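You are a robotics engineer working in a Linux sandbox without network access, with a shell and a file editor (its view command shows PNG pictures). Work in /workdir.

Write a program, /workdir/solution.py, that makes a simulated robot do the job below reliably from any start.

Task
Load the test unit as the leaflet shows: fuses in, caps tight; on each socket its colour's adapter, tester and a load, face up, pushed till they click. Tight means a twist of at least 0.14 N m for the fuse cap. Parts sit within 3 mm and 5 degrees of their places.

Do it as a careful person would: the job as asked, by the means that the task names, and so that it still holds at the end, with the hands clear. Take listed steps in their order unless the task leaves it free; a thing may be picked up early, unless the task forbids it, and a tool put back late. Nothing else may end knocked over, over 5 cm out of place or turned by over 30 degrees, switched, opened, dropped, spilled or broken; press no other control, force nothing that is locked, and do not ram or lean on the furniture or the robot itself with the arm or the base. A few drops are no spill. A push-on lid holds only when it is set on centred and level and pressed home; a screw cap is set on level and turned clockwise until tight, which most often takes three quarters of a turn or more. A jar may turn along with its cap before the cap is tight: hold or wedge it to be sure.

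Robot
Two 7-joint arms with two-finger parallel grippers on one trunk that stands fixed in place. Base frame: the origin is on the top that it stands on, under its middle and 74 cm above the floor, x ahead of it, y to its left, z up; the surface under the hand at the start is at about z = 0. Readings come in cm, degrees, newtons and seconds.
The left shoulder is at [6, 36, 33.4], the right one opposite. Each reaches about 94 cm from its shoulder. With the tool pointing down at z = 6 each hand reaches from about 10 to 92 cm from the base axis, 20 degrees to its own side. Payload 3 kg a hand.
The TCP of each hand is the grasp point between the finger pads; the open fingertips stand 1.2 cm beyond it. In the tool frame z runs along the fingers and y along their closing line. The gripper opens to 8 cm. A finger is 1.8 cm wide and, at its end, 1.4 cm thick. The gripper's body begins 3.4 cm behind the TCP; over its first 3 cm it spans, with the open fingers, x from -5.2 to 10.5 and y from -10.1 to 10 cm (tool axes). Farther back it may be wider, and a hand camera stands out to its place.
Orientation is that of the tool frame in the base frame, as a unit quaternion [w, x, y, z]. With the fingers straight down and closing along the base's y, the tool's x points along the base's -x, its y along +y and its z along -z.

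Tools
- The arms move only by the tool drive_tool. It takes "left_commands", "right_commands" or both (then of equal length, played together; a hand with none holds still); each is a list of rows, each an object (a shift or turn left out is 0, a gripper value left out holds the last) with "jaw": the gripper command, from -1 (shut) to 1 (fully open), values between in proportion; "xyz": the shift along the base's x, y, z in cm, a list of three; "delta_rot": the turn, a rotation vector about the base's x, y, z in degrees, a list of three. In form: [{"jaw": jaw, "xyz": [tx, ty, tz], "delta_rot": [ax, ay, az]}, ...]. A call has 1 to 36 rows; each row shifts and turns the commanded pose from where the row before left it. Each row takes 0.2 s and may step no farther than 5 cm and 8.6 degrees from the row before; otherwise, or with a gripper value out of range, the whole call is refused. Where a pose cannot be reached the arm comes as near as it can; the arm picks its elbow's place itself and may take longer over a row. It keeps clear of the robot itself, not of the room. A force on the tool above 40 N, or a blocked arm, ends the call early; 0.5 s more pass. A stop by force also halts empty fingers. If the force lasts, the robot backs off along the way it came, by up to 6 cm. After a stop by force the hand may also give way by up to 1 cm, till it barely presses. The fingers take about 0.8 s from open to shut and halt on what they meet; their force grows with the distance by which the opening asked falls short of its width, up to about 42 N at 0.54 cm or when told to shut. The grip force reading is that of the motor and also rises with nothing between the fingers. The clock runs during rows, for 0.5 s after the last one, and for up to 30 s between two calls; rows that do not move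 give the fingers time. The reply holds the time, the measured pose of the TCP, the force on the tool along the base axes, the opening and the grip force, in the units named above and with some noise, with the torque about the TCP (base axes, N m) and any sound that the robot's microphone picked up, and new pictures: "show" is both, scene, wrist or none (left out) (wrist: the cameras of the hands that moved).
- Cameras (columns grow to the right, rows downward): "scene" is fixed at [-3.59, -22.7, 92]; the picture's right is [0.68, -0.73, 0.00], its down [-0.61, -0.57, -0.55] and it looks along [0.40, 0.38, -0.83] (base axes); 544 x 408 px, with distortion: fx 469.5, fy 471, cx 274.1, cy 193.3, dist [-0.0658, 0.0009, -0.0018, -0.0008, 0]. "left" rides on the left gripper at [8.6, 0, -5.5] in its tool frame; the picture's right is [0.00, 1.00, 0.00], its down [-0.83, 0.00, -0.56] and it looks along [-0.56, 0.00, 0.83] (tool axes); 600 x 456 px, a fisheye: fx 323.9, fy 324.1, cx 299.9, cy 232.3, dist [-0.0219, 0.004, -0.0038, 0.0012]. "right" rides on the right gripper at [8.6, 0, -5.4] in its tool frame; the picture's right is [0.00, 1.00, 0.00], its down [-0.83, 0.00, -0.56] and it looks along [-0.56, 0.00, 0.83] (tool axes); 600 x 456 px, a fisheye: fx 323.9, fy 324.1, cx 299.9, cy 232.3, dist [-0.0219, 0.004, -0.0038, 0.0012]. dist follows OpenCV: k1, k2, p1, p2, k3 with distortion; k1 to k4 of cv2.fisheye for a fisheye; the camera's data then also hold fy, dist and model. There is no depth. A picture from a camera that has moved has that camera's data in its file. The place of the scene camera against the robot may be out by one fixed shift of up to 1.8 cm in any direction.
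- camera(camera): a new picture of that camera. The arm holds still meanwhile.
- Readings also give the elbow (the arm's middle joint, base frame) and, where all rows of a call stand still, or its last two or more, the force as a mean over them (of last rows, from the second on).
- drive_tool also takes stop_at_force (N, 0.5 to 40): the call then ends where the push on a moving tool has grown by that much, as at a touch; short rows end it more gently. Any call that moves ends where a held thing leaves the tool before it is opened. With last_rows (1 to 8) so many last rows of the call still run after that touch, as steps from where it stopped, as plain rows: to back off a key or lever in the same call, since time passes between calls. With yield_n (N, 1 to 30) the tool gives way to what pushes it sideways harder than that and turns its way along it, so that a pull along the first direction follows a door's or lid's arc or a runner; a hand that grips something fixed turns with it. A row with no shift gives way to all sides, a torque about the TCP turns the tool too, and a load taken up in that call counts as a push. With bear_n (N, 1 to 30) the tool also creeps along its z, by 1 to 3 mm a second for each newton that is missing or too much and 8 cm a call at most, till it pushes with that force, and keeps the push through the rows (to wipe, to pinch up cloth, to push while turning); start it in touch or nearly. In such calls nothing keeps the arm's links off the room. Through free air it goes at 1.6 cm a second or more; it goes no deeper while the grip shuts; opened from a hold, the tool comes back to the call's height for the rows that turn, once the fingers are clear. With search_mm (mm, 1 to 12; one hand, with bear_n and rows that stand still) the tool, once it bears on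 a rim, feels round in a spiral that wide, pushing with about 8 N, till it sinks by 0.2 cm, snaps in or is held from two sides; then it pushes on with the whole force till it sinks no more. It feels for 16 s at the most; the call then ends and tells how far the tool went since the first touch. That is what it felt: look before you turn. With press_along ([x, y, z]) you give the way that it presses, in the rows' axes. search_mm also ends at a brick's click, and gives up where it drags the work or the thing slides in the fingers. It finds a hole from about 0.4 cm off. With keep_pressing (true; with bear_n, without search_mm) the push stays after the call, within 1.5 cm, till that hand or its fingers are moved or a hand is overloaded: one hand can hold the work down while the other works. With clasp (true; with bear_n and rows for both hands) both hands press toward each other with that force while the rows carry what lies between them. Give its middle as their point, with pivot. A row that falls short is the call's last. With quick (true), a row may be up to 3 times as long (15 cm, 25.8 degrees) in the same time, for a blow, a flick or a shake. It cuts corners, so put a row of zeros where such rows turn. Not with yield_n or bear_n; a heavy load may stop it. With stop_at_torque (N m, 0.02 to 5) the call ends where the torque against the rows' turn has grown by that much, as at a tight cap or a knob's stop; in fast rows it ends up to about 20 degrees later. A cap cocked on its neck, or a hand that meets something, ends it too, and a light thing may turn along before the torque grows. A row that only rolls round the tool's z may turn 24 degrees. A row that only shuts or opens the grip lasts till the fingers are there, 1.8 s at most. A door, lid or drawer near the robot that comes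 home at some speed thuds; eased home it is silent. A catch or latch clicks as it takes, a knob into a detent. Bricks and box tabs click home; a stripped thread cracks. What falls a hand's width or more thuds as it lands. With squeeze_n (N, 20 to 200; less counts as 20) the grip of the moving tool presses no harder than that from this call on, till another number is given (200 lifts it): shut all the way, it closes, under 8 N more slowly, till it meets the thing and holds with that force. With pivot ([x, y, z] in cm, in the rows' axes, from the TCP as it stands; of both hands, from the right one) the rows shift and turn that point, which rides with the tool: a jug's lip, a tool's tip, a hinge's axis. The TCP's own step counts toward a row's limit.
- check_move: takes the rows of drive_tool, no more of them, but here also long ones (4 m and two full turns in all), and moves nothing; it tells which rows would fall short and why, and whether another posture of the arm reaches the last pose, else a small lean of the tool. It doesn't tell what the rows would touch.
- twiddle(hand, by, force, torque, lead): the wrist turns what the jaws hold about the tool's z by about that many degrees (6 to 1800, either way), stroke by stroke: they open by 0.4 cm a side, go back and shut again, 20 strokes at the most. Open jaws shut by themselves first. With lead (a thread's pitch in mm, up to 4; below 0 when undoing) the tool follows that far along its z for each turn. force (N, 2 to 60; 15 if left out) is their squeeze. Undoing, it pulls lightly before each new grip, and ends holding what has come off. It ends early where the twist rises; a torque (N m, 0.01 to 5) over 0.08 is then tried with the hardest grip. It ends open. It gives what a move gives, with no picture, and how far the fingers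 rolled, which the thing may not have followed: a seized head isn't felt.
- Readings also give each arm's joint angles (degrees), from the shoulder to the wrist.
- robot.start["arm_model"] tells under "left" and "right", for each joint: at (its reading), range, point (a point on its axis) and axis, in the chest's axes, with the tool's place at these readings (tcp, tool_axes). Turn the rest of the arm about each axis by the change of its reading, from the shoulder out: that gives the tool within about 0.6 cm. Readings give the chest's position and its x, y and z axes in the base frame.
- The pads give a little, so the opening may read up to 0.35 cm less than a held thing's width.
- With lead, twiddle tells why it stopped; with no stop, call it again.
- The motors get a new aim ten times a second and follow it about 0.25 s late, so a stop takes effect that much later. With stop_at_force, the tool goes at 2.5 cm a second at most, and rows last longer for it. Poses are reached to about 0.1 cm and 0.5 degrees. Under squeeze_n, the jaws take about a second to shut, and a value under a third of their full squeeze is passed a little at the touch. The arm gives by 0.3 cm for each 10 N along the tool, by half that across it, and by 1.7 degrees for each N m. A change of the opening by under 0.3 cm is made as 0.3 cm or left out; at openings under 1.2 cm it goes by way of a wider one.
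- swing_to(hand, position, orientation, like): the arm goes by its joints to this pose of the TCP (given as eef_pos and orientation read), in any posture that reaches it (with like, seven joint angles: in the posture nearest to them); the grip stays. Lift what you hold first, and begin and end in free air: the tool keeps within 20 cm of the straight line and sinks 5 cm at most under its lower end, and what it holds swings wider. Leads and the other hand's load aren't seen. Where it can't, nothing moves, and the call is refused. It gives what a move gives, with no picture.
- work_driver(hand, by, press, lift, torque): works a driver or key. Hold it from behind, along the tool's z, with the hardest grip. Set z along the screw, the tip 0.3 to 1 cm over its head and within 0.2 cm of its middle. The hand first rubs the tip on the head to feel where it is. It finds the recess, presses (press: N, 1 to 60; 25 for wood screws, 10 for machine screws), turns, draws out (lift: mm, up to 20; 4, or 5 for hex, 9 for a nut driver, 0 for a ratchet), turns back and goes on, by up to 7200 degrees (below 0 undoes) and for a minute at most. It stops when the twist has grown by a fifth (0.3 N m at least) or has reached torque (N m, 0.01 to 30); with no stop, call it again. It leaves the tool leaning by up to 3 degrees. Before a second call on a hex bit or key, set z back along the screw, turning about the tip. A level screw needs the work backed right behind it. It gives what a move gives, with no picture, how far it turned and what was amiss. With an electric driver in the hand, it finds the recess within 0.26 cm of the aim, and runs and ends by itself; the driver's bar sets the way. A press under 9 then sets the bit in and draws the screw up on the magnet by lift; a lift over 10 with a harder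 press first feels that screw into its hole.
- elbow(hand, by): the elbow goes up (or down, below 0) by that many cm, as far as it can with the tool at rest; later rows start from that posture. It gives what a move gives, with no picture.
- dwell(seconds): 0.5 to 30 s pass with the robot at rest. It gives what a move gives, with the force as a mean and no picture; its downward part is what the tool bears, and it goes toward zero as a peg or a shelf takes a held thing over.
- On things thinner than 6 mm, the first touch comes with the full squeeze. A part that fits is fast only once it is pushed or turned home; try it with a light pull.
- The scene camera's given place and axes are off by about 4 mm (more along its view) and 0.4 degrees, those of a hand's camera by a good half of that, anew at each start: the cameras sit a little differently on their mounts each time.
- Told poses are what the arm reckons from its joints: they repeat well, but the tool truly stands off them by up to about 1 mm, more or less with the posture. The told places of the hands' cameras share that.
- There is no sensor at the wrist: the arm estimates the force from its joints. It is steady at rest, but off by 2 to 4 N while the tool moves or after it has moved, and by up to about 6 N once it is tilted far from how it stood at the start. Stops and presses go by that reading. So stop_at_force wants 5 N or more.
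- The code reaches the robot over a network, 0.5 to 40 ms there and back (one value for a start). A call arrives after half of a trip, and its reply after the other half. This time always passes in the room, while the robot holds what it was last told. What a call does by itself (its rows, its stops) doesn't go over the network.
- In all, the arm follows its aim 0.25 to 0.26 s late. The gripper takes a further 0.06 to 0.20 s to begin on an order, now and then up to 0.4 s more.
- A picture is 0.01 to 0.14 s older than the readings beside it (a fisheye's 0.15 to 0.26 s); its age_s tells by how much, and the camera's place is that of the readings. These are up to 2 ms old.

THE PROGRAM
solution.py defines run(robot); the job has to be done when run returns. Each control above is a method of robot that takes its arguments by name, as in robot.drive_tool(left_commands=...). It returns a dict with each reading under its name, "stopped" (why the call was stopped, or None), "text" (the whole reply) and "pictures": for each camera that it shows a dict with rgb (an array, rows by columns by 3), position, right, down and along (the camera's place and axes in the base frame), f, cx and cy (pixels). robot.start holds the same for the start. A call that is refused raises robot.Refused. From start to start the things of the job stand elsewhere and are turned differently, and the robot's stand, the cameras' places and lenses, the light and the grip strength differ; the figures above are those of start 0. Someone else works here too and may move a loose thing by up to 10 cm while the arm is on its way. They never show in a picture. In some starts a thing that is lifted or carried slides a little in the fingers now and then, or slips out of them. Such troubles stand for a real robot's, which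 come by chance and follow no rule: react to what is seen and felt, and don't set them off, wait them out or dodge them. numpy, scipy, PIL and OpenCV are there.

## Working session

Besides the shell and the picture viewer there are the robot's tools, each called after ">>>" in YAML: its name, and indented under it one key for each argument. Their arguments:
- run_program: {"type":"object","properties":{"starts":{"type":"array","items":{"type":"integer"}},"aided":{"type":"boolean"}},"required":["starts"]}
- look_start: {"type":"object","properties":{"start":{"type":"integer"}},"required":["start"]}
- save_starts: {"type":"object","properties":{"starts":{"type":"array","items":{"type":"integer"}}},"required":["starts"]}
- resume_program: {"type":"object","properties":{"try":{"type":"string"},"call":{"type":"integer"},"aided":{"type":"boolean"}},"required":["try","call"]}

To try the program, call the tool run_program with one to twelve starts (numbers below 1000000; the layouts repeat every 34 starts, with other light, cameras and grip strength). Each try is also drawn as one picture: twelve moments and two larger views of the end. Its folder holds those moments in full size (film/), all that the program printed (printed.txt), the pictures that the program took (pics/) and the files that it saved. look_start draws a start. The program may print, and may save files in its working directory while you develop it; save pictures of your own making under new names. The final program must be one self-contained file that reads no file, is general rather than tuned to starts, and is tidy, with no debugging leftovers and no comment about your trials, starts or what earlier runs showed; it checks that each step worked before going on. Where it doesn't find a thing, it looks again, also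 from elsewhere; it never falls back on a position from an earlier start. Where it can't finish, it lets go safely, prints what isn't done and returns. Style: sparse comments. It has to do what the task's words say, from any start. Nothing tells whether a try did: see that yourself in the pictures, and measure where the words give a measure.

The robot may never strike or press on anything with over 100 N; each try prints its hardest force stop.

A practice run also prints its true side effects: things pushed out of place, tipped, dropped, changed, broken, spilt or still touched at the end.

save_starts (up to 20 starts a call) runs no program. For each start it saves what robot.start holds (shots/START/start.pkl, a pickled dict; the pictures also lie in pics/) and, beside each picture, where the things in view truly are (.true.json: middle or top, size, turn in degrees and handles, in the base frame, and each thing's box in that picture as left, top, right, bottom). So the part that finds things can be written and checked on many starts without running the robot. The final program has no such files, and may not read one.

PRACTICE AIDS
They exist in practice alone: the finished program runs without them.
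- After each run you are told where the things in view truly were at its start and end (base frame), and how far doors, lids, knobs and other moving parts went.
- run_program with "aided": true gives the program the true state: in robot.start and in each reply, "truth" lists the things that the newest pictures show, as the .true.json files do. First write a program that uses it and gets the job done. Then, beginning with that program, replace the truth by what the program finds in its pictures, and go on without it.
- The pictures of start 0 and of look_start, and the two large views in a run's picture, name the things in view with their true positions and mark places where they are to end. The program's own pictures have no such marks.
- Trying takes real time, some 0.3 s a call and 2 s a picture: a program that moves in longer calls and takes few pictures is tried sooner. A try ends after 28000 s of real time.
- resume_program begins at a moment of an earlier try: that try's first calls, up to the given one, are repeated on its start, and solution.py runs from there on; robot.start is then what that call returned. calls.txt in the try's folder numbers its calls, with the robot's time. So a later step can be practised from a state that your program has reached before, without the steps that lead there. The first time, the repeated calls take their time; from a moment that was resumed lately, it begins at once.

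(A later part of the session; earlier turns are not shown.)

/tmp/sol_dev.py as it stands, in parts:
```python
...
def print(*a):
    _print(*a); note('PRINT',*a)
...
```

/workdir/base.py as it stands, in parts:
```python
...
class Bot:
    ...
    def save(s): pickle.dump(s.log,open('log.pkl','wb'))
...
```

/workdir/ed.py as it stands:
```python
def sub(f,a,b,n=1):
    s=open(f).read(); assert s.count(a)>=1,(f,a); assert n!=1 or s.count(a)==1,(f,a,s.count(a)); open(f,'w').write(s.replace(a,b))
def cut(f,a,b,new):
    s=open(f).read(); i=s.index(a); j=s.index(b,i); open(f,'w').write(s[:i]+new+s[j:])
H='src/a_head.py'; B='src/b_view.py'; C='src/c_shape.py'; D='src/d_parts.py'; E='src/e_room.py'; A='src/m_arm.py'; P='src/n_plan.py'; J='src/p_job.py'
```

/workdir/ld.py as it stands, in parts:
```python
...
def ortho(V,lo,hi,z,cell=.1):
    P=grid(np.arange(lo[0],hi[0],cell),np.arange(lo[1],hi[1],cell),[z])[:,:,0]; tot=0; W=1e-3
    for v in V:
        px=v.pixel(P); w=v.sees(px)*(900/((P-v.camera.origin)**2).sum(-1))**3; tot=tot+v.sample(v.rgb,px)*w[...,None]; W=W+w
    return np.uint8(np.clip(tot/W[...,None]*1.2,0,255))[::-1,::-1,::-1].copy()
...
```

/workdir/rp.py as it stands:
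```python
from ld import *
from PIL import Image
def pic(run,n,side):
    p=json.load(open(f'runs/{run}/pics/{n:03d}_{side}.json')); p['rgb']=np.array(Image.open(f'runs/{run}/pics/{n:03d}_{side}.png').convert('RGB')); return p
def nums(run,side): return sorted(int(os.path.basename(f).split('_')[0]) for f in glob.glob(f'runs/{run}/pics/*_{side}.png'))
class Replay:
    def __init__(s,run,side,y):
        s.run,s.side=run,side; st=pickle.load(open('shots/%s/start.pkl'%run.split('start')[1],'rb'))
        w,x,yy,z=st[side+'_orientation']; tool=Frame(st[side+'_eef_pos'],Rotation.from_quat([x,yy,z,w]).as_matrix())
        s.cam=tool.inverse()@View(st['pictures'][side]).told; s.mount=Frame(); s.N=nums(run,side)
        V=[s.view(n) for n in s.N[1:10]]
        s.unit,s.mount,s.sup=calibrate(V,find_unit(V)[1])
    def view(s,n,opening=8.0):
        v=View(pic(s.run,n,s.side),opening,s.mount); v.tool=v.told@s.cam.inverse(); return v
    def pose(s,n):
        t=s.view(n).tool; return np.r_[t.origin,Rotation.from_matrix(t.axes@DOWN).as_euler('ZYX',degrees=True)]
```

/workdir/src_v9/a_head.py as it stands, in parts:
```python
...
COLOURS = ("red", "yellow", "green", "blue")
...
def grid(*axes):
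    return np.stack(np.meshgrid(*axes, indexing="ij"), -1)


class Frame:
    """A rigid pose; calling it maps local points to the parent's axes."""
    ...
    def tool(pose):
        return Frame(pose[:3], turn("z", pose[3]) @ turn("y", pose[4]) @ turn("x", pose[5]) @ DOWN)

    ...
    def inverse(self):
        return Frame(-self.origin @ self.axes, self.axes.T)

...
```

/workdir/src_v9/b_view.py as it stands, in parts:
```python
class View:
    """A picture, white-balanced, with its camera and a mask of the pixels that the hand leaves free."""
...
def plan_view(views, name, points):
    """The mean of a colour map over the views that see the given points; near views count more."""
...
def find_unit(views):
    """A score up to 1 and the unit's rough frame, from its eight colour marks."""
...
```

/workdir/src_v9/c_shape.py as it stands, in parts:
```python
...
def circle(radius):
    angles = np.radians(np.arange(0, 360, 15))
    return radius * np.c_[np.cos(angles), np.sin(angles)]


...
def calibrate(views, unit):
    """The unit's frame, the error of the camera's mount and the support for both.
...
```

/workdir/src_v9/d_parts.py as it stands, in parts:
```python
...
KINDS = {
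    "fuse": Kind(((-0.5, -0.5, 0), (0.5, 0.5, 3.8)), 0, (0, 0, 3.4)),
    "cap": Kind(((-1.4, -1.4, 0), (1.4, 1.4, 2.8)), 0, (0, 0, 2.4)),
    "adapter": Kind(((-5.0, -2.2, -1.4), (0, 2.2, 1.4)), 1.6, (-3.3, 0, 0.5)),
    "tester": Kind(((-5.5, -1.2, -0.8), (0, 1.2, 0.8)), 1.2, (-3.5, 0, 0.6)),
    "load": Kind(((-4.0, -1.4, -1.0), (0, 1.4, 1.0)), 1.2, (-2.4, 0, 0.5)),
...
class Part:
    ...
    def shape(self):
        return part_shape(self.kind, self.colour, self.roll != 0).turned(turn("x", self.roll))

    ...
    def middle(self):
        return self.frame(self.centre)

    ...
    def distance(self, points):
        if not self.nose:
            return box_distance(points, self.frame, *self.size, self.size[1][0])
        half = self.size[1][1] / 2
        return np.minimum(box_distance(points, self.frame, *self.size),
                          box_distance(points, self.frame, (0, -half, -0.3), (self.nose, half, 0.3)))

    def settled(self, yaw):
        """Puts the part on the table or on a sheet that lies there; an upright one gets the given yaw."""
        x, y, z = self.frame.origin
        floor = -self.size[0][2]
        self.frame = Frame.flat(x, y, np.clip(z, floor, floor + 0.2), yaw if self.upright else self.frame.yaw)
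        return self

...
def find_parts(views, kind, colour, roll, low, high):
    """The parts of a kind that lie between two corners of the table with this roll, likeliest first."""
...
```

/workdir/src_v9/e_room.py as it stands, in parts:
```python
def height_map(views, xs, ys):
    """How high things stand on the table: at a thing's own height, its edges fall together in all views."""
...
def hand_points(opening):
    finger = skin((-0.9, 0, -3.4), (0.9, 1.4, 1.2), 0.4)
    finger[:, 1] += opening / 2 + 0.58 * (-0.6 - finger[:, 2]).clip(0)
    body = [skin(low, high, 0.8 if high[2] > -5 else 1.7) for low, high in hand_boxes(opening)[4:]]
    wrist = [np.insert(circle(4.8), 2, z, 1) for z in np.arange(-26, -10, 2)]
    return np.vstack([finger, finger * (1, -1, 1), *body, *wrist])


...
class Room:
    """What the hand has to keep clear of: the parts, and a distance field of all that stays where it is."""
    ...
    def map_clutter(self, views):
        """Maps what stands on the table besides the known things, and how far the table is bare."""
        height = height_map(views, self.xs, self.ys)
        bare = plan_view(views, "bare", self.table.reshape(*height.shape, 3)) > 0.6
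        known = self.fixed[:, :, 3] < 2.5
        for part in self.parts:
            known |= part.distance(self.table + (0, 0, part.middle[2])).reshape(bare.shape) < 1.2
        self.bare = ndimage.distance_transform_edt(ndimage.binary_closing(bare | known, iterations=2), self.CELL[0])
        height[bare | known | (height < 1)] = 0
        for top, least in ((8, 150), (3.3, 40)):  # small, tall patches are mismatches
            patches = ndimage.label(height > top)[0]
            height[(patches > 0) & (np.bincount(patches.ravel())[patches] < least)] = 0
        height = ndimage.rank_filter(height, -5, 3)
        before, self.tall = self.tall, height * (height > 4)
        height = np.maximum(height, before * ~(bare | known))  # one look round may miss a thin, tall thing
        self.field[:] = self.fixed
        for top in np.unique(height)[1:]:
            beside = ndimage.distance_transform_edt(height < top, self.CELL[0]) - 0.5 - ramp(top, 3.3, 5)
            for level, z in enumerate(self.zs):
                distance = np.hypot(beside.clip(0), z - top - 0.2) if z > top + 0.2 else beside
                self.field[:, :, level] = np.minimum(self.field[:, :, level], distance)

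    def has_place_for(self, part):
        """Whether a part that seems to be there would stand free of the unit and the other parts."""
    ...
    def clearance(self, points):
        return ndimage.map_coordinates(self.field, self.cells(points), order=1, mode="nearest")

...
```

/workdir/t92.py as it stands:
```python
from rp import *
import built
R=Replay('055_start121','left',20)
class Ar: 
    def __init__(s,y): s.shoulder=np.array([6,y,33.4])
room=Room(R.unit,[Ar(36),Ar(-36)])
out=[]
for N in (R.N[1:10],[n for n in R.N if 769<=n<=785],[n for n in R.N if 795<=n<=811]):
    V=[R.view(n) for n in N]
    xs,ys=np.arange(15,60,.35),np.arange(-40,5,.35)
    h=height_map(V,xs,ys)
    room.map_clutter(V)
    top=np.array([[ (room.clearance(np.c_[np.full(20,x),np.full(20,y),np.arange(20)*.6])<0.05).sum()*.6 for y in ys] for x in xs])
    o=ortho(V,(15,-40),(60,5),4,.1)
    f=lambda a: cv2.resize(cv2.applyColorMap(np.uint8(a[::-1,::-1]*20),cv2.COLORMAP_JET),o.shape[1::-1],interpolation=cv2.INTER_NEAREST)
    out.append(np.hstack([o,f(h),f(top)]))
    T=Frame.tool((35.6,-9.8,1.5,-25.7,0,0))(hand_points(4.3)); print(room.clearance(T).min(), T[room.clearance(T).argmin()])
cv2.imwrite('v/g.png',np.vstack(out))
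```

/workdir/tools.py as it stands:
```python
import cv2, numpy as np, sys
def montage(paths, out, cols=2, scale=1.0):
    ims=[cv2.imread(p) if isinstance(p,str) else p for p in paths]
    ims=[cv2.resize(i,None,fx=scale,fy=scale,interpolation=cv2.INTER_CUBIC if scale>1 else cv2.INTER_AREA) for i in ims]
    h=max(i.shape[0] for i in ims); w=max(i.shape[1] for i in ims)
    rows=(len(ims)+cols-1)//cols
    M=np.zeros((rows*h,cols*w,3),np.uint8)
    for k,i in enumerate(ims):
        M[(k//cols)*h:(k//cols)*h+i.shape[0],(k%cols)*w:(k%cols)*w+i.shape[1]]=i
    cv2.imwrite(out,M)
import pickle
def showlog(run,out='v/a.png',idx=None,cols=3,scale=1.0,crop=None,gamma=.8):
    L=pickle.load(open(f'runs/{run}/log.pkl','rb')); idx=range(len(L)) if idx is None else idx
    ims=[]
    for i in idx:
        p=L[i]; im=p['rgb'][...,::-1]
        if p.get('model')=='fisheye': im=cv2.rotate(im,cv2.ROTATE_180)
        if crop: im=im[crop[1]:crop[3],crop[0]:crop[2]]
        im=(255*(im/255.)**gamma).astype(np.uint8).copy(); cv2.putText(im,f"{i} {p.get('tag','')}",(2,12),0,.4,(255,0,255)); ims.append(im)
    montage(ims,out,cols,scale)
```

View /workdir/v/g.png

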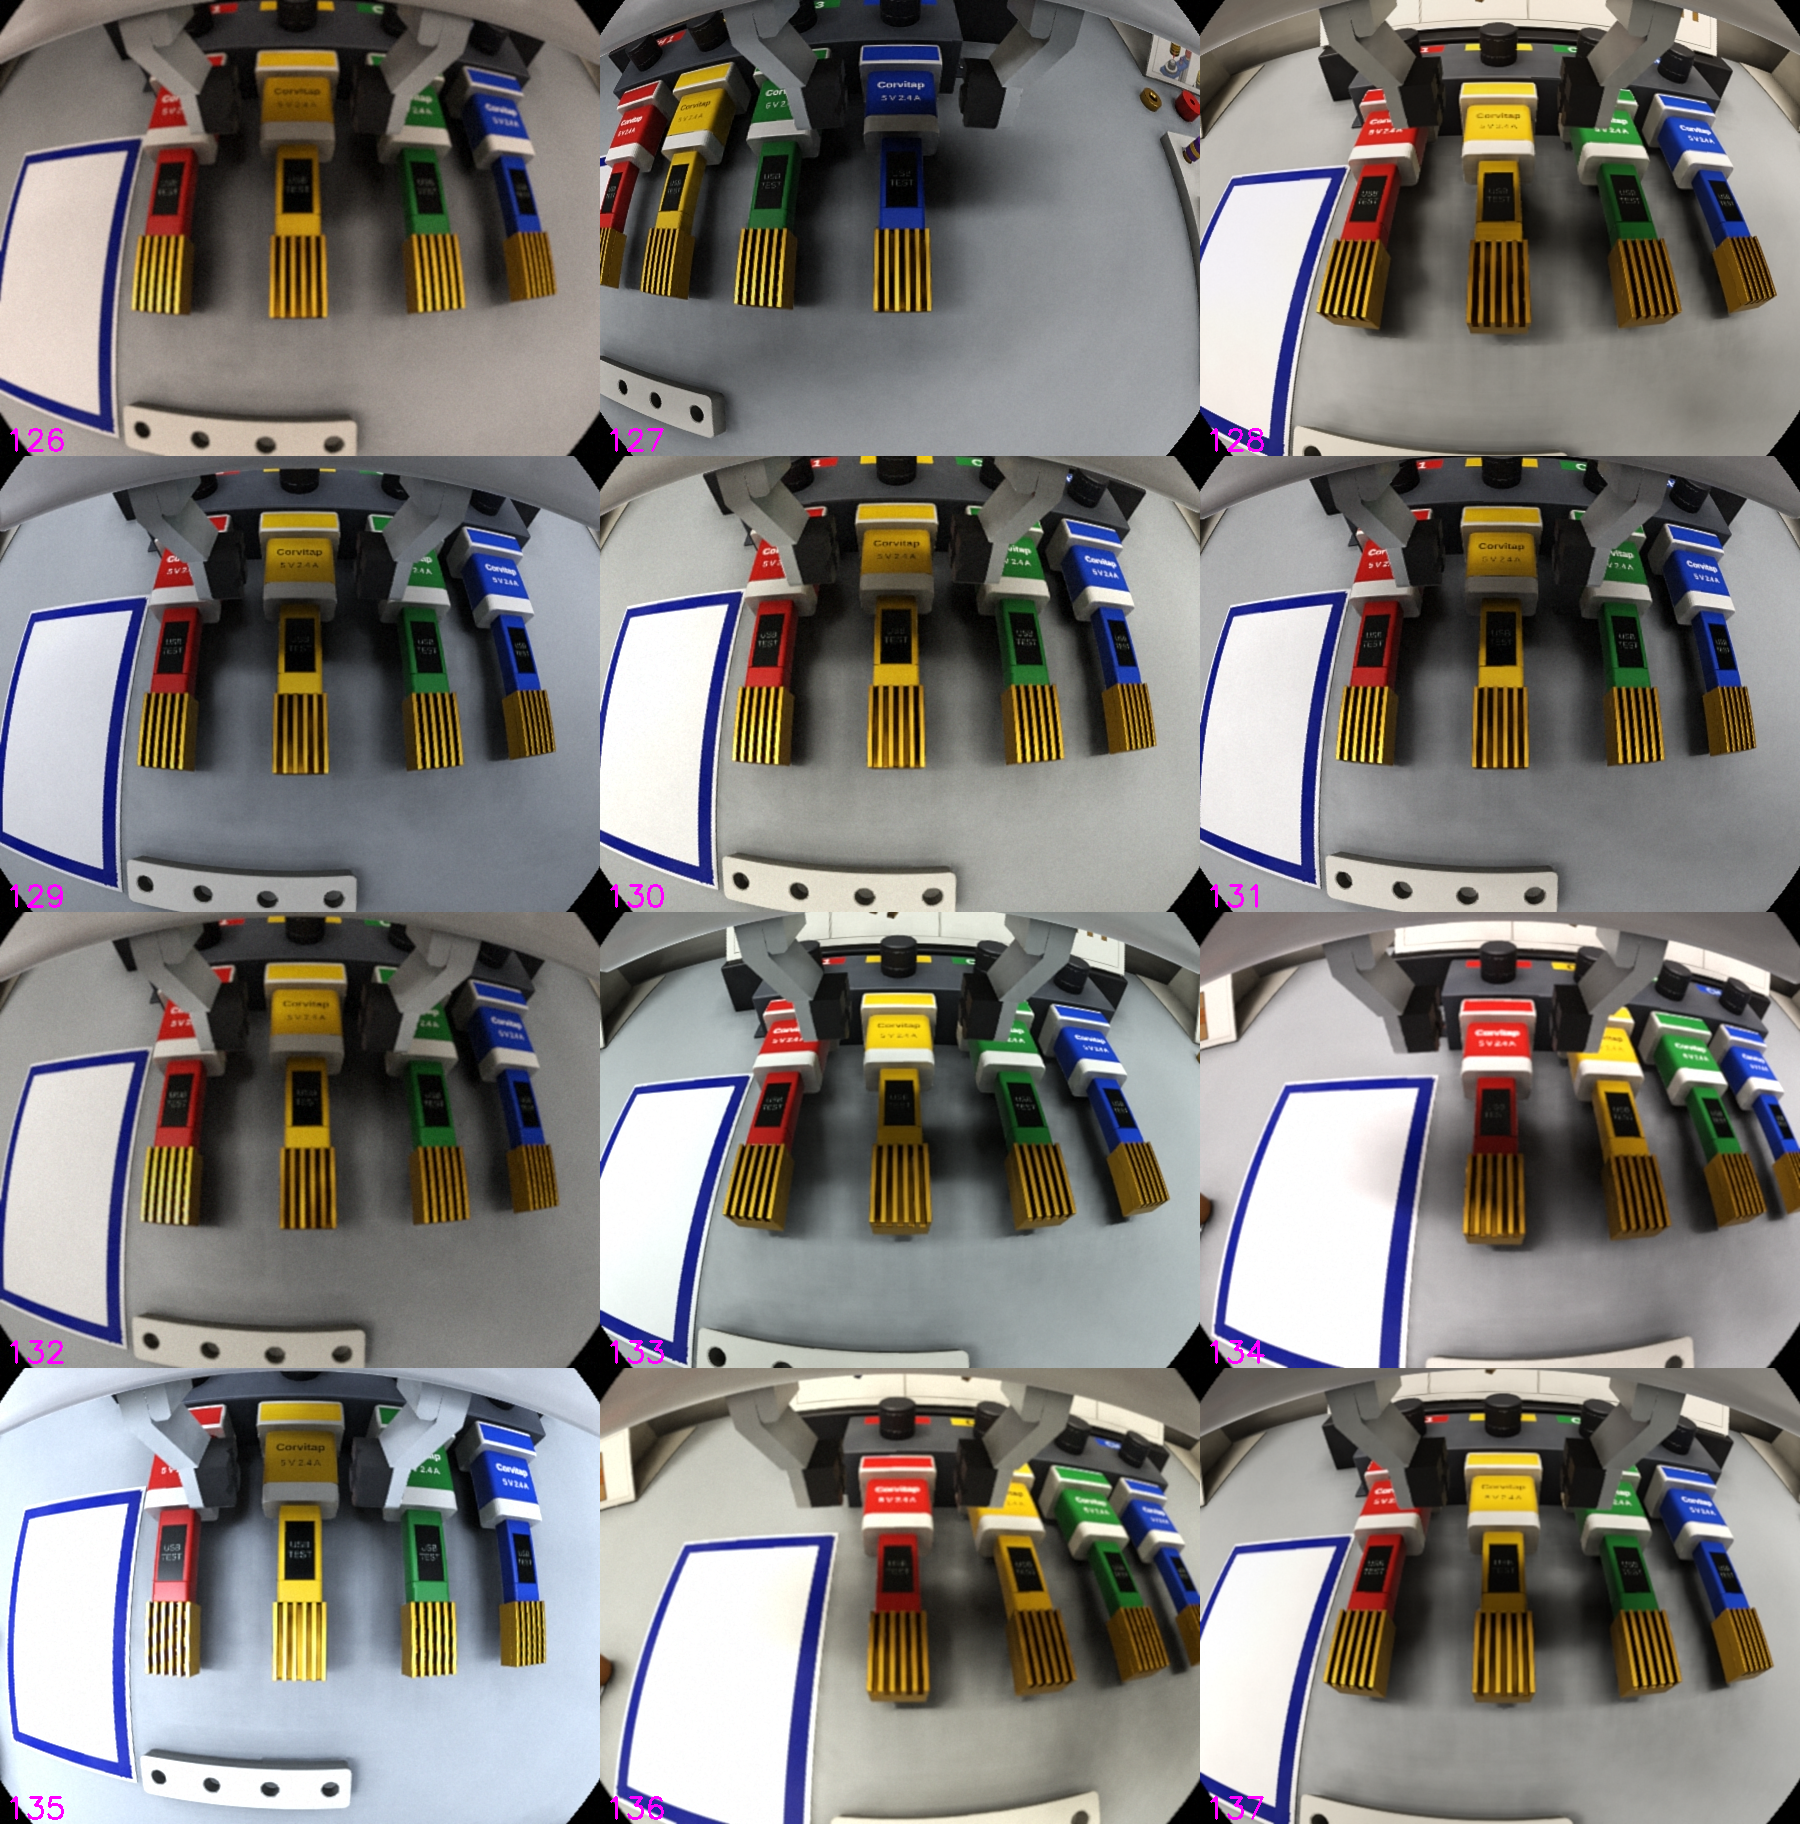

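>>> save_starts:
  starts: [128,133,137]

```text
shots/128: start.pkl, pics/000_scene.true.json, pics/000_right.true.json, pics/000_left.true.json
shots/133: start.pkl, pics/000_scene.true.json, pics/000_right.true.json, pics/000_left.true.json
shots/137: start.pkl, pics/000_scene.true.json, pics/000_right.true.json, pics/000_left.true.json
```

```bash
cd /workdir && cat > t94.py <<'E'
from rp import *
import sys
for s,lo in ((133,640),(137,700)):
    R=Replay('060_start%d'%s,'left',20); print(s,R.unit.origin)
    print('; '.join('%d %s'%(n,R.pose(n).round().astype(int).tolist()[:5]) for n in R.N if n>lo))
E
python3 t94.py
```

```text
133 [44.95 19.89  0.  ]
643 [46, 9, 13, 0, 8]; 645 [46, 24, 13, 0, 8]; 650 [30, 15, 5, 7, 0]; 654 [29, 15, 2, 7, 0]; 658 [44, 24, 13, 0, 0]; 661 [34, 24, 4, 0, 0]; 669 [40, 24, 13, 0, -1]; 671 [39, 9, 13, 0, 0]; 675 [14, 0, 5, 24, 15]; 679 [14, 0, 2, 24, 15]; 682 [46, 31, 12, 0, 15]; 686 [35, 31, 4, 0, 15]; 694 [42, 31, 13, 0, 14]; 696 [41, 16, 13, 0, 15]; 700 [35, -3, 5, -17, 0]; 704 [34, -3, 2, -17, 0]; 707 [44, 16, 13, 0, 0]; 710 [34, 16, 4, 0, 0]; 718 [40, 16, 13, 0, -1]; 721 [39, 31, 13, 0, 0]; 726 [30, 2, 5, 10, 0]; 730 [30, 2, 2, 10, 0]; 733 [44, 9, 13, 0, 0]; 736 [34, 9, 4, 0, 0]; 744 [40, 9, 13, 1, -1]; 746 [39, 24, 13, 0, 0]; 751 [26, -3, 5, -1, 15]; 755 [26, -3, 2, 0, 15]; 758 [41, 31, 12, 0, 15]; 761 [30, 31, 4, 0, 15]; 774 [36, 31, 12, 0, 15]; 776 [36, 16, 13, 0, 15]; 780 [46, -14, 5, 1, 8]; 784 [46, -13, 2, 0, 8]; 787 [40, 24, 13, 0, 8]; 790 [32, 24, 4, 0, 8]; 803 [36, 24, 13, 0, 8]; 805 [35, 9, 13, 0, 8]; 809 [43, -1, 6, 27, 0]; 813 [43, -1, 2, 26, 0]; 816 [39, 16, 12, 0, 0]; 819 [30, 16, 4, 0, 0]; 831 [35, 16, 13, 0, 0]; 834 [34, 31, 13, 0, 0]; 842 [47, -11, 6, 173, 60]; 847 [42, -12, 25, 30, 20]; 849 [25, -12, 24, 15, 24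]; 851 [26, 6, 25, 0, 24]; 853 [40, 8, 21, 65, 12]; 855 [43, 9, 25, 0, 20]; 857 [40, 22, 21, -65, 12]; 859 [26, 24, 24, 0, 24]; 861 [25, 41, 24, -15, 24]; 863 [42, 42, 25, -30, 20]; 867 [45, -12, 5, -23, 0]; 871 [44, -12, 2, -23, 0]; 874 [39, 9, 13, 0, 0]; 877 [29, 9, 4, 0, 0]; 890 [35, 9, 13, 0, 0]; 892 [34, 24, 12, 0, 0]
137 [45.11 20.07  0.  ]
703 [41, 31, 13, 0, 7]; 705 [40, 16, 13, 0, 8]; 709 [24, -3, 5, -30, 0]; 713 [24, -3, 2, -30, 0]; 716 [44, 24, 13, 0, 0]; 720 [35, 24, 4, 0, 0]; 728 [40, 24, 13, 0, -1]; 730 [39, 9, 13, 0, 0]; 734 [35, -4, 5, 19, 0]; 738 [43, -12, 25, 30, 20]; 740 [26, -11, 25, 15, 24]; 742 [26, 6, 24, 0, 24]; 744 [40, 8, 21, 65, 12]; 746 [43, 9, 25, 0, 20]; 748 [40, 23, 21, -65, 12]; 750 [26, 24, 25, 0, 24]; 752 [26, 42, 25, -15, 24]; 754 [43, 42, 25, -30, 20]; 759 [43, -4, 5, 3, -15]; 763 [43, -4, 2, 4, -15]; 766 [43, 9, 12, 0, -15]; 769 [35, 9, 4, 0, -15]; 777 [40, 9, 13, 0, 0]; 779 [39, 24, 12, 0, 0]; 783 [40, 1, 6, 21, 0]; 787 [40, 1, 2, 22, 0]; 790 [44, 16, 12, 0, 0]; 793 [35, 16, 4, -1, 0]; 802 [40, 16, 13, 0, -1]; 805 [40, 31, 13, 0, 0]; 809 [24, 7, 5, 16, 15]; 813 [24, 7, 2, 16, 15]; 816 [41, 31, 12, 0, 15]; 819 [30, 31, 4, 0, 15]; 831 [37, 31, 13, 0, 15]; 833 [36, 16, 13, 0, 15]; 837 [34, -12, 5, -21, -15]; 842 [46, -7, 24, 30, 20]; 844 [29, -6, 23, 15, 24]; 846 [29, 11, 24, 0, 24]; 849 [43, 13, 20, 65, 12]; 851 [46, 14, 24, 0, 20]; 853 [43, 28, 20, -65, 12]; 855 [29, 29, 24, 0, 24]; 857 [29, 47, 24, -15, 24]; 859 [46, 47, 24, -30, 20]; 863 [14, 5, 5, -120, 0]; 879 [25, 10, 5, 0, 15]; 884 [24, 10, 2, 0, 15]; 887 [41, 24, 13, 0, 15]; 890 [30, 24, 4, 0, 15]; 902 [36, 24, 13, 0, 14]; 904 [36, 9, 13, 0, 15]; 908 [34, -11, 5, 139, 25]; 925 [25, 9, 5, 30, 0]; 929 [25, 10, 2, 29, 0]; 932 [39, 16, 13, 0, 0]; 935 [30, 16, 4, -1, 0]; 947 [35, 16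, 13, 0, 0]; 950 [35, 31, 13, 0, -1]; 964 [35, 16, 12, 0, 0]; 967 [35, 31, 13, 0, 0]; 971 [35, 16, 13, 0, 0]; 974 [35, 31, 13, 0, 0]; 988 [35, 16, 12, 0, 0]; 991 [35, 31, 13, 0, 0]; 997 [52, -8, 5, -108, 45]; 1012 [22, 8, 5, 0, 0]; 1016 [22, 8, 2, 0, 0]; 1020 [39, 9, 13, 0, 0]; 1023 [30, 9, 4, 0, 0]; 1035 [35, 9, 13, 0, 0]; 1037 [35, 24, 13, 0, 0]; 1048 [35, 9, 12, 0, 0]; 1050 [35, 24, 12, 0, 0]
```

```bash
cd /workdir && python3 - <<'E'
import cv2,numpy as np
L=[(133,780),(133,842),(133,847),(137,837),(137,842),(137,908)]
a=[cv2.rotate(cv2.imread(f'runs/060_start{s}/pics/{n}_left.png'),cv2.ROTATE_180) for s,n in L]
for im,n in zip(a,L): cv2.putText(im,str(n),(5,450),0,.8,(255,0,255),2)
cv2.imwrite('v/g.png',np.vstack([np.hstack(a[:3]),np.hstack(a[3:])]))
E
```

```text
(no output)
```

View /workdir/v/g.png

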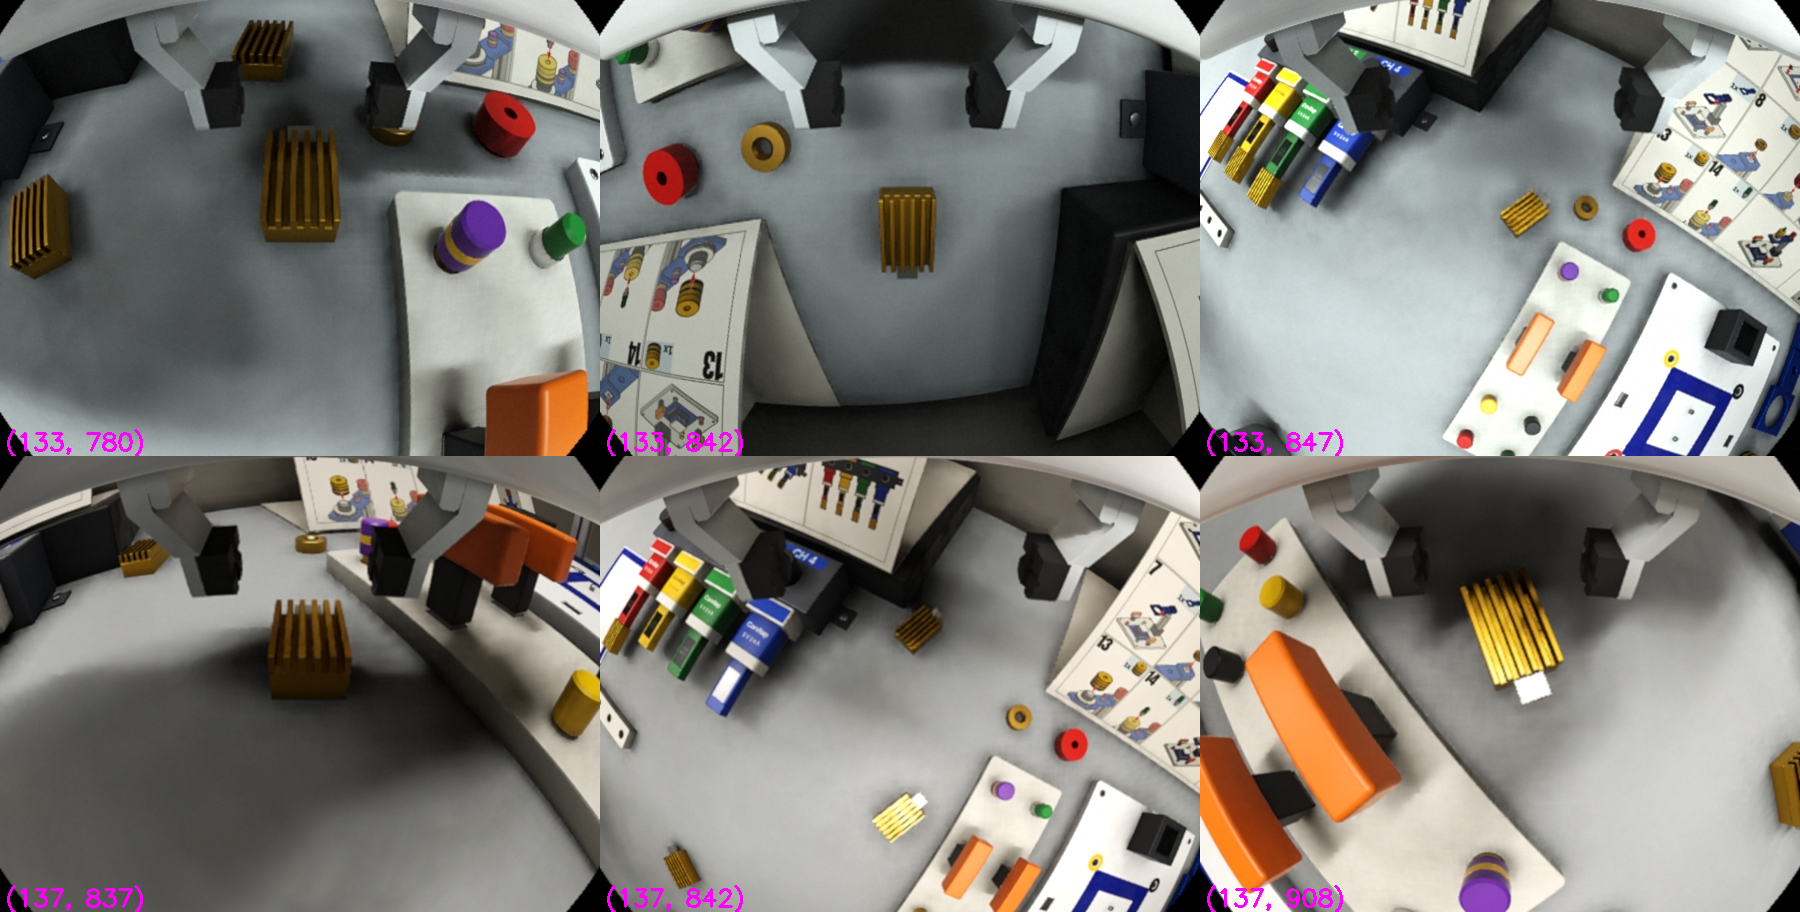

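```bash
cd /workdir && cat > t95.py <<'E'
from rp import *
class Ar: 
    def __init__(s,y): s.shoulder=np.array([6,y,33.4])
out=[]
for s,sets,pose in ((137,[None,(738,754),(842,859)],(34.2,-11.7,1.6,-21,-15,0)),(133,[None],(54,-11.5,2,173,60,0))):
  R=Replay('060_start%d'%s,'left',20); room=Room(R.unit,[Ar(36),Ar(-36)])
  for rng in sets:
    N=R.N[1:10] if rng is None else [n for n in R.N if rng[0]<=n<=rng[1]]
    V=[R.view(n) for n in N]
    xs,ys=np.arange(20,60,.35),np.arange(-35,0,.35)
    h=height_map(V,xs,ys)
    room.map_clutter(V)
    top=(room.clearance(grid(xs,ys,np.arange(20)*.6).reshape(-1,3))<0.05).reshape(len(xs),len(ys),-1).sum(2)*.6
    o=ortho(V,(20,-35),(60,0),5.5,.1)
    f=lambda a: cv2.resize(cv2.applyColorMap(np.uint8(a[::-1,::-1]*20),cv2.COLORMAP_JET),o.shape[1::-1],interpolation=cv2.INTER_NEAREST)
    T=Frame.tool(pose)(hand_points(4.3)); m=f(top)
    for p in T[T[:,2]<7]:
        for im in (m,o): cv2.circle(im,(int((0-p[1])*10),int((60-p[0])*10)),1,(255,0,255))
    out.append(np.vstack([o,f(h),m]))
    T=T[T[:,2]>3.5]; print(s,room.clearance(T).min(), T[room.clearance(T).argmin()])
cv2.imwrite('v/g.png',np.hstack(out))
E
python3 t95.py
```

```text
137 0.51691055 [ 32.59 -17.74   5.3 ]
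137 0.51691055 [ 32.59 -17.74   5.3 ]
137 -1.5 [ 32.04 -19.19   5.3 ]
133 -0.9264665 [ 42.54 -20.27   4.95]
```

View /workdir/v/g.png

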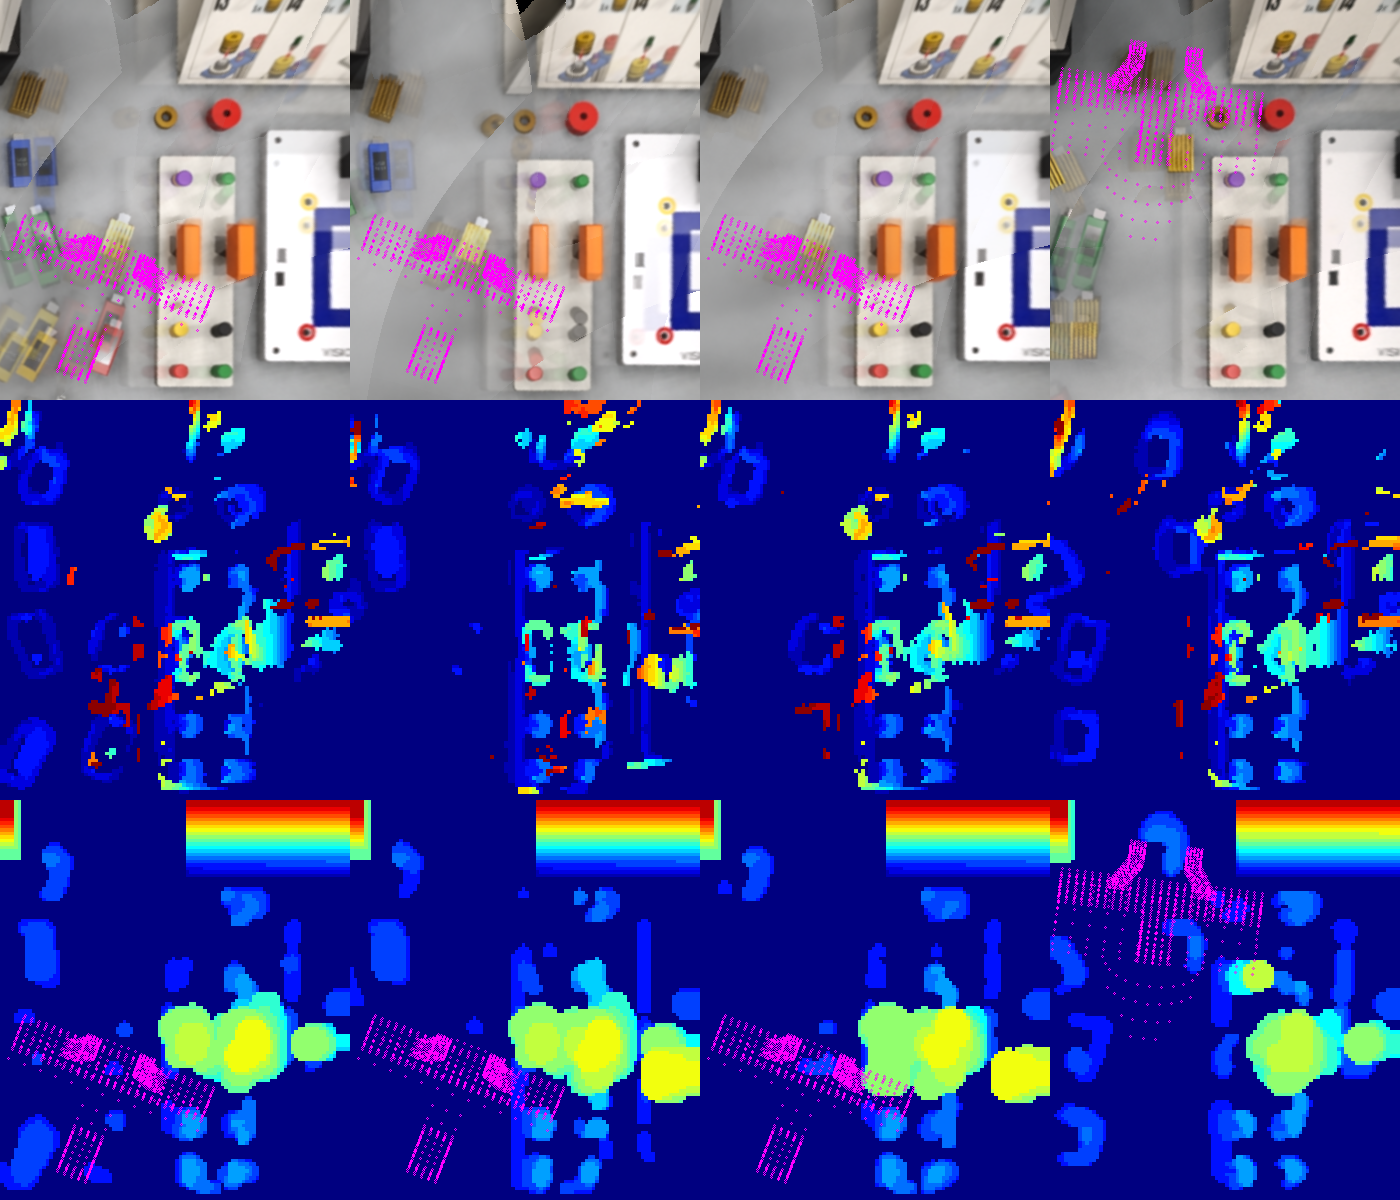

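```bash
cd /workdir && cat > t96.py <<'E'
from rp import *
import sys
class Ar: 
    def __init__(s,y): s.shoulder=np.array([6,y,33.4])
runs=sorted(os.path.basename(p) for p in glob.glob('runs/055_*')+glob.glob('runs/060_*'))[int(sys.argv[1])::2]
st=pickle.load(open('shots/121/start.pkl','rb'))
for run in runs:
    side='left' if len(nums(run,'left'))>20 else 'right'
    R=Replay.__new__(Replay); R.run,R.side=run,side
    st=pickle.load(open('shots/121/start.pkl','rb'))
    w,x,yy,z=st[side+'_orientation']; tool=Frame(st[side+'_eef_pos'],Rotation.from_quat([x,yy,z,w]).as_matrix())
    R.cam=tool.inverse()@View(st['pictures'][side]).told; R.mount=Frame(); R.N=nums(run,side)
    V=[R.view(n) for n in R.N[1:10]]
    R.unit,R.mount,sup=calibrate(V,find_unit(V)[1]); V=[R.view(n) for n in R.N[1:10]]
    room=Room(R.unit,[Ar(36),Ar(-36)])
    corners=R.unit.origin[:2]+((-46,-48),(22,48))
    wanted=collections.Counter((kind,COLOURS[c] if kind in('adapter','tester') else None) for kind in KINDS for c in range(4))
    found=[p for k,c in wanted for p in find_parts(V,k,c,0,*corners)]
    for p in sorted(found,key=lambda p:-p.score):
        if p.score>.52 and wanted[p.kind,p.colour] and room.has_place_for(p): wanted[p.kind,p.colour]-=1; room.loose.append(p.settled(R.unit.yaw))
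    h=height_map(V,room.xs,room.ys); bare=plan_view(V,'bare',room.table.reshape(*h.shape,3))>.6
    known=room.fixed[:,:,3]<2.5
    for p in room.parts: known|=p.distance(room.table+(0,0,p.middle[2])).reshape(bare.shape)<1.2
    h[bare|known|(h<1)]=0
    np.save(f'det/h_{run}.npy',h[:211,:308]); print(run,side,round(sup,2),len(room.loose),flush=True)
E
(OMP_NUM_THREADS=1 python3 t96.py 0 & OMP_NUM_THREADS=1 python3 t96.py 1; wait)
```

```text
055_start115 left 0.92 20
055_start114 right 0.9 20
055_start117 right 0.87 20
055_start116 right 0.9 20
055_start119 right 0.68 20
055_start118 right 0.69 20
055_start121 left 0.95 20
055_start120 left 0.95 20
055_start123 left 0.95 20
055_start122 left 0.83 20
055_start125 left 0.94 20
055_start124 right 0.82 20
060_start127 left 0.96 20
060_start126 right 0.86 20
060_start129 right 0.86 19
060_start128 left 0.97 20
060_start131 right 0.93 20
060_start130 left 0.92 20
060_start133 left 0.97 20
060_start132 right 0.83 20
060_start135 right 0.82 20
060_start134 left 0.96 20
060_start137 left 0.96 20
060_start136 left 0.95 20
```

```bash
cd /workdir && cat > t97.py <<'E'
from ld import *
F=sorted(glob.glob('det/h_*.npy')); H=[np.load(f) for f in F]
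xs=np.arange(211)*.35-48; ys=np.arange(308)*.35-54
def filt(h,join,least):
    h=h.copy()
    for top,n,j in ((8,150,0),(3.3,least,join)):
        m=h>top; p=ndimage.label(ndimage.binary_dilation(m,iterations=j) if j else m)[0]*m
        h[(p>0)&(np.bincount(p.ravel())[p]<n)]=0
    return ndimage.rank_filter(h,-5,3)
X,Y=np.meshgrid(xs,ys,indexing='ij')
handle=(X>-12.8)&(X<-7.2)&(Y>-40)&(Y<-38)
work=(X>-38)&(X<16)&(Y>-35.5)&(Y<40)
out=[]
for join,least in ((0,40),(0,25),(1,40),(2,40),(2,50),(1,30)):
    M=[ndimage.distance_transform_edt(filt(h,join,least)<4.5,.35)<1.5 for h in H]
    cov=np.array([m[handle].mean() for m in M]); fal=np.array([m[work].sum()*.35**2 for m in M])
    print(join,least,'cover',np.sort(cov)[:10].round(2),cov.mean().round(2),'false cm2',np.sort(fal)[-10:].round(),fal.mean().round(1))
    out.append(cv2.resize(cv2.applyColorMap(np.uint8(np.mean(M,0)[::-1,::-1]**.5*255),cv2.COLORMAP_JET),None,fx=2,fy=2))
cv2.imwrite('v/g.png',np.vstack([np.hstack(out[:3]),np.hstack(out[3:])]))
E
python3 t97.py
```

```text
0 40 cover [0.   0.72 0.74 0.76 0.88 0.91 0.98 0.98 1.   1.  ] 0.92 false cm2 [116. 116. 117. 118. 119. 119. 121. 122. 123. 125.] 111.9
0 25 cover [0.72 0.74 0.76 0.88 0.91 0.98 0.98 0.98 1.   1.  ] 0.96 false cm2 [118. 118. 119. 119. 121. 122. 122. 123. 126. 128.] 113.5
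1 40 cover [0.99 1.   1.   1.   1.   1.   1.   1.   1.   1.  ] 1.0 false cm2 [119. 119. 119. 120. 122. 122. 122. 123. 125. 127.] 114.4
2 40 cover [0.99 1.   1.   1.   1.   1.   1.   1.   1.   1.  ] 1.0 false cm2 [119. 119. 119. 120. 122. 122. 123. 124. 125. 127.] 114.9
2 50 cover [0.99 1.   1.   1.   1.   1.   1.   1.   1.   1.  ] 1.0 false cm2 [119. 119. 119. 120. 122. 122. 122. 123. 125. 127.] 114.8
1 30 cover [0.99 1.   1.   1.   1.   1.   1.   1.   1.   1.  ] 1.0 false cm2 [119. 119. 120. 121. 122. 123. 123. 124. 126. 127.] 114.6
```

View /workdir/v/g.png

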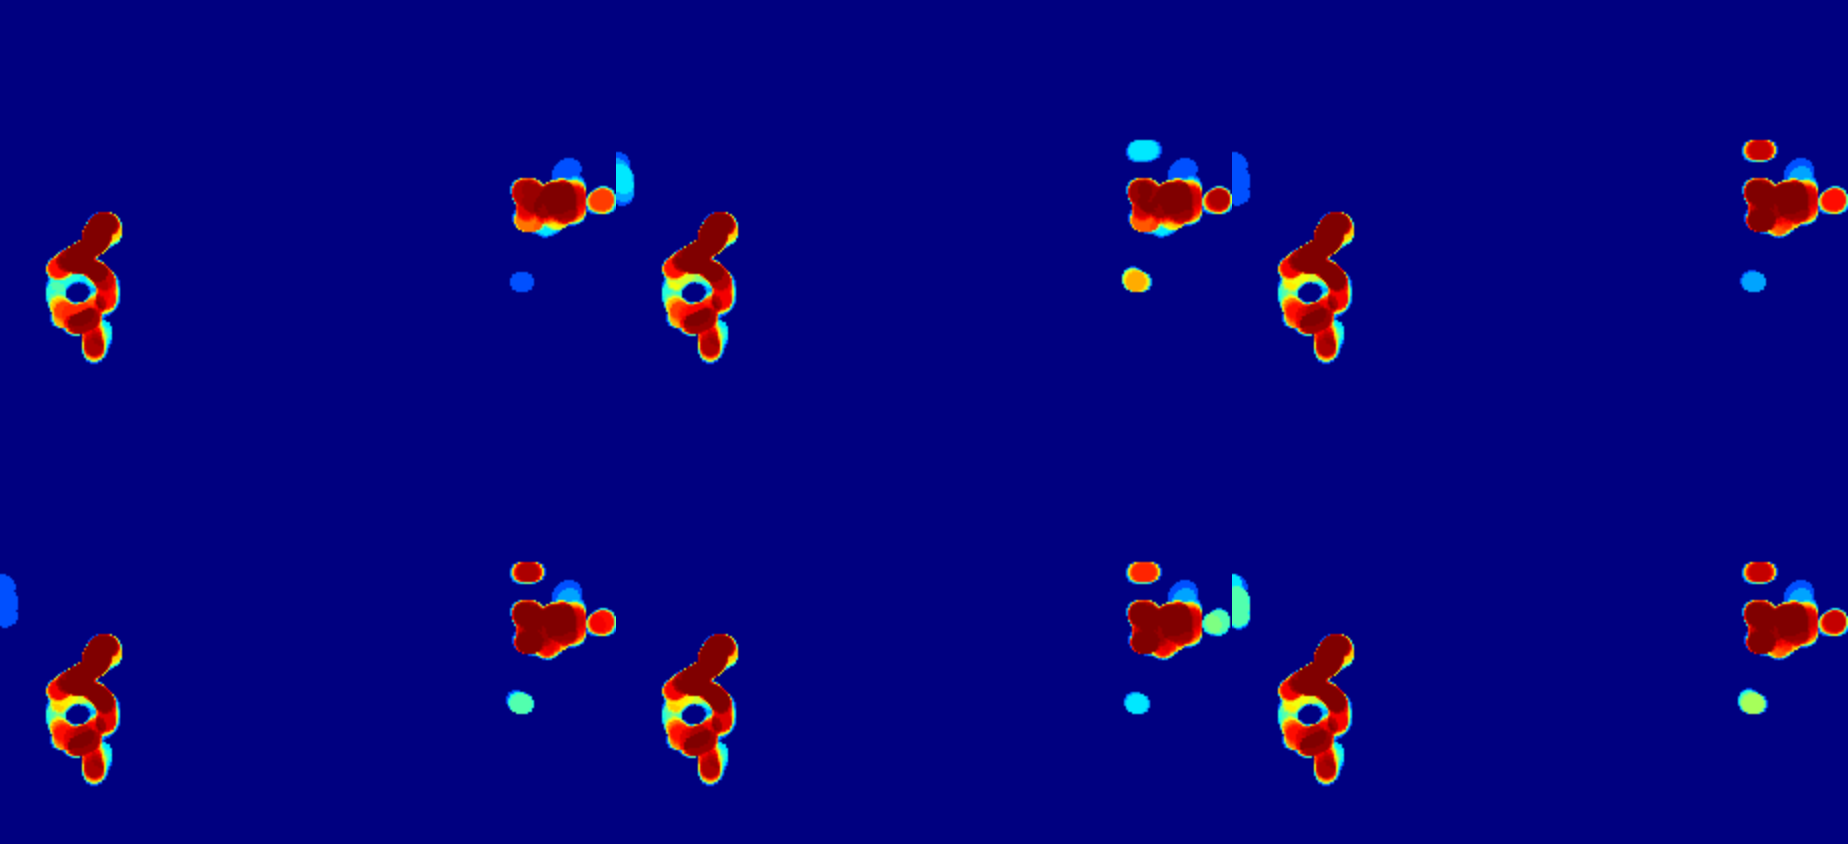

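```bash
cd /workdir && sed -i 's/for join,least in (.*):/for join,least in ((0,40),(1,50),(1,55),(1,60),(1,70),(2,60)):/' t97.py && sed -i "s/^work=.*/work=(X>-38)\&(X<16)\&(Y>-43)\&(Y<25)\&~((X>-16)\&(X<-4.5)\&(Y<-35.5)); tape=(Y>25)\&(Y<45)/; s/fal.mean().round(1))/fal.mean().round(1),'tape',np.sort([m[tape].sum()*.35**2 for m in M])[[0,3,12]].round())/" t97.py && python3 t97.py
```

```text
0 40 cover [0.   0.72 0.74 0.76 0.88 0.91 0.98 0.98 1.   1.  ] 0.92 false cm2 [ 0.  0.  0.  0.  0.  0.  0.  0.  0. 12.] 0.5 tape [123. 137. 150.]
1 50 cover [0.99 1.   1.   1.   1.   1.   1.   1.   1.   1.  ] 1.0 false cm2 [16. 16. 16. 16. 17. 17. 17. 19. 19. 32.] 12.0 tape [124. 143. 159.]
1 55 cover [0.99 1.   1.   1.   1.   1.   1.   1.   1.   1.  ] 1.0 false cm2 [15. 15. 15. 15. 16. 17. 17. 19. 19. 32.] 8.1 tape [124. 143. 159.]
1 60 cover [0.99 1.   1.   1.   1.   1.   1.   1.   1.   1.  ] 1.0 false cm2 [ 0.  0.  0.  0.  0.  0.  0. 15. 19. 32.] 2.8 tape [124. 143. 159.]
1 70 cover [0.99 1.   1.   1.   1.   1.   1.   1.   1.   1.  ] 1.0 false cm2 [0. 0. 0. 0. 0. 0. 0. 0. 0. 0.] 0.0 tape [124. 143. 159.]
2 60 cover [0.99 1.   1.   1.   1.   1.   1.   1.   1.   1.  ] 1.0 false cm2 [ 0.  0.  0.  0.  0.  0. 12. 15. 19. 32.] 3.3 tape [130. 143. 159.]
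```

```bash
cd /workdir && sed -i 's/ndimage.binary_dilation(m,iterations=j) if j else m/ndimage.maximum_filter(m,2*j+1)/; s/for join,least in (.*):/for join,least in ((0,40),(1,65),(1,70),(1,75),(1,85),(1,100)):/' t97.py && python3 t97.py; python3 - <<'E'
from ed import *
sub(E,'''        for top, least in ((8, 150), (3.3, 40)):  # small, tall patches are mismatches
            patches = ndimage.label(height > top)[0]
''','''        for top, gap, least in ((8, 0, 150), (3.3, 2, 75)):  # small, tall patches that lie apart are mismatches
            patches = ndimage.label(ndimage.maximum_filter(height, gap + 1) > top)[0] * (height > top)
''')
E
python3 t95.py; python3 t92.py
```

```text
0 40 cover [0.   0.72 0.74 0.76 0.88 0.91 0.98 0.98 1.   1.  ] 0.92 false cm2 [ 0.  0.  0.  0.  0.  0.  0.  0.  0. 12.] 0.5 tape [123. 137. 150.]
1 65 cover [0.99 1.   1.   1.   1.   1.   1.   1.   1.   1.  ] 1.0 false cm2 [ 0.  0.  0.  0.  0.  0.  0.  0. 12. 19.] 1.3 tape [130. 143. 159.]
1 70 cover [0.99 1.   1.   1.   1.   1.   1.   1.   1.   1.  ] 1.0 false cm2 [ 0.  0.  0.  0.  0.  0.  0.  0.  0. 12.] 0.5 tape [130. 143. 159.]
1 75 cover [0.99 1.   1.   1.   1.   1.   1.   1.   1.   1.  ] 1.0 false cm2 [0. 0. 0. 0. 0. 0. 0. 0. 0. 0.] 0.0 tape [130. 143. 159.]
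1 85 cover [0.99 1.   1.   1.   1.   1.   1.   1.   1.   1.  ] 1.0 false cm2 [0. 0. 0. 0. 0. 0. 0. 0. 0. 0.] 0.0 tape [130. 143. 159.]
1 100 cover [0.   0.99 1.   1.   1.   1.   1.   1.   1.   1.  ] 0.96 false cm2 [0. 0. 0. 0. 0. 0. 0. 0. 0. 0.] 0.0 tape [130. 143. 159.]
137 -1.5 [ 32.04 -19.19   5.3 ]
137 -1.5 [ 32.04 -19.19   5.3 ]
137 -1.5 [ 32.04 -19.19   5.3 ]
133 0.8417811 [53.1  -1.21  5.09]
-1.5 [ 32.09 -19.32   5.57]
-1.5 [ 32.09 -19.32   5.57]
-1.5 [ 32.09 -19.32   5.57]
```

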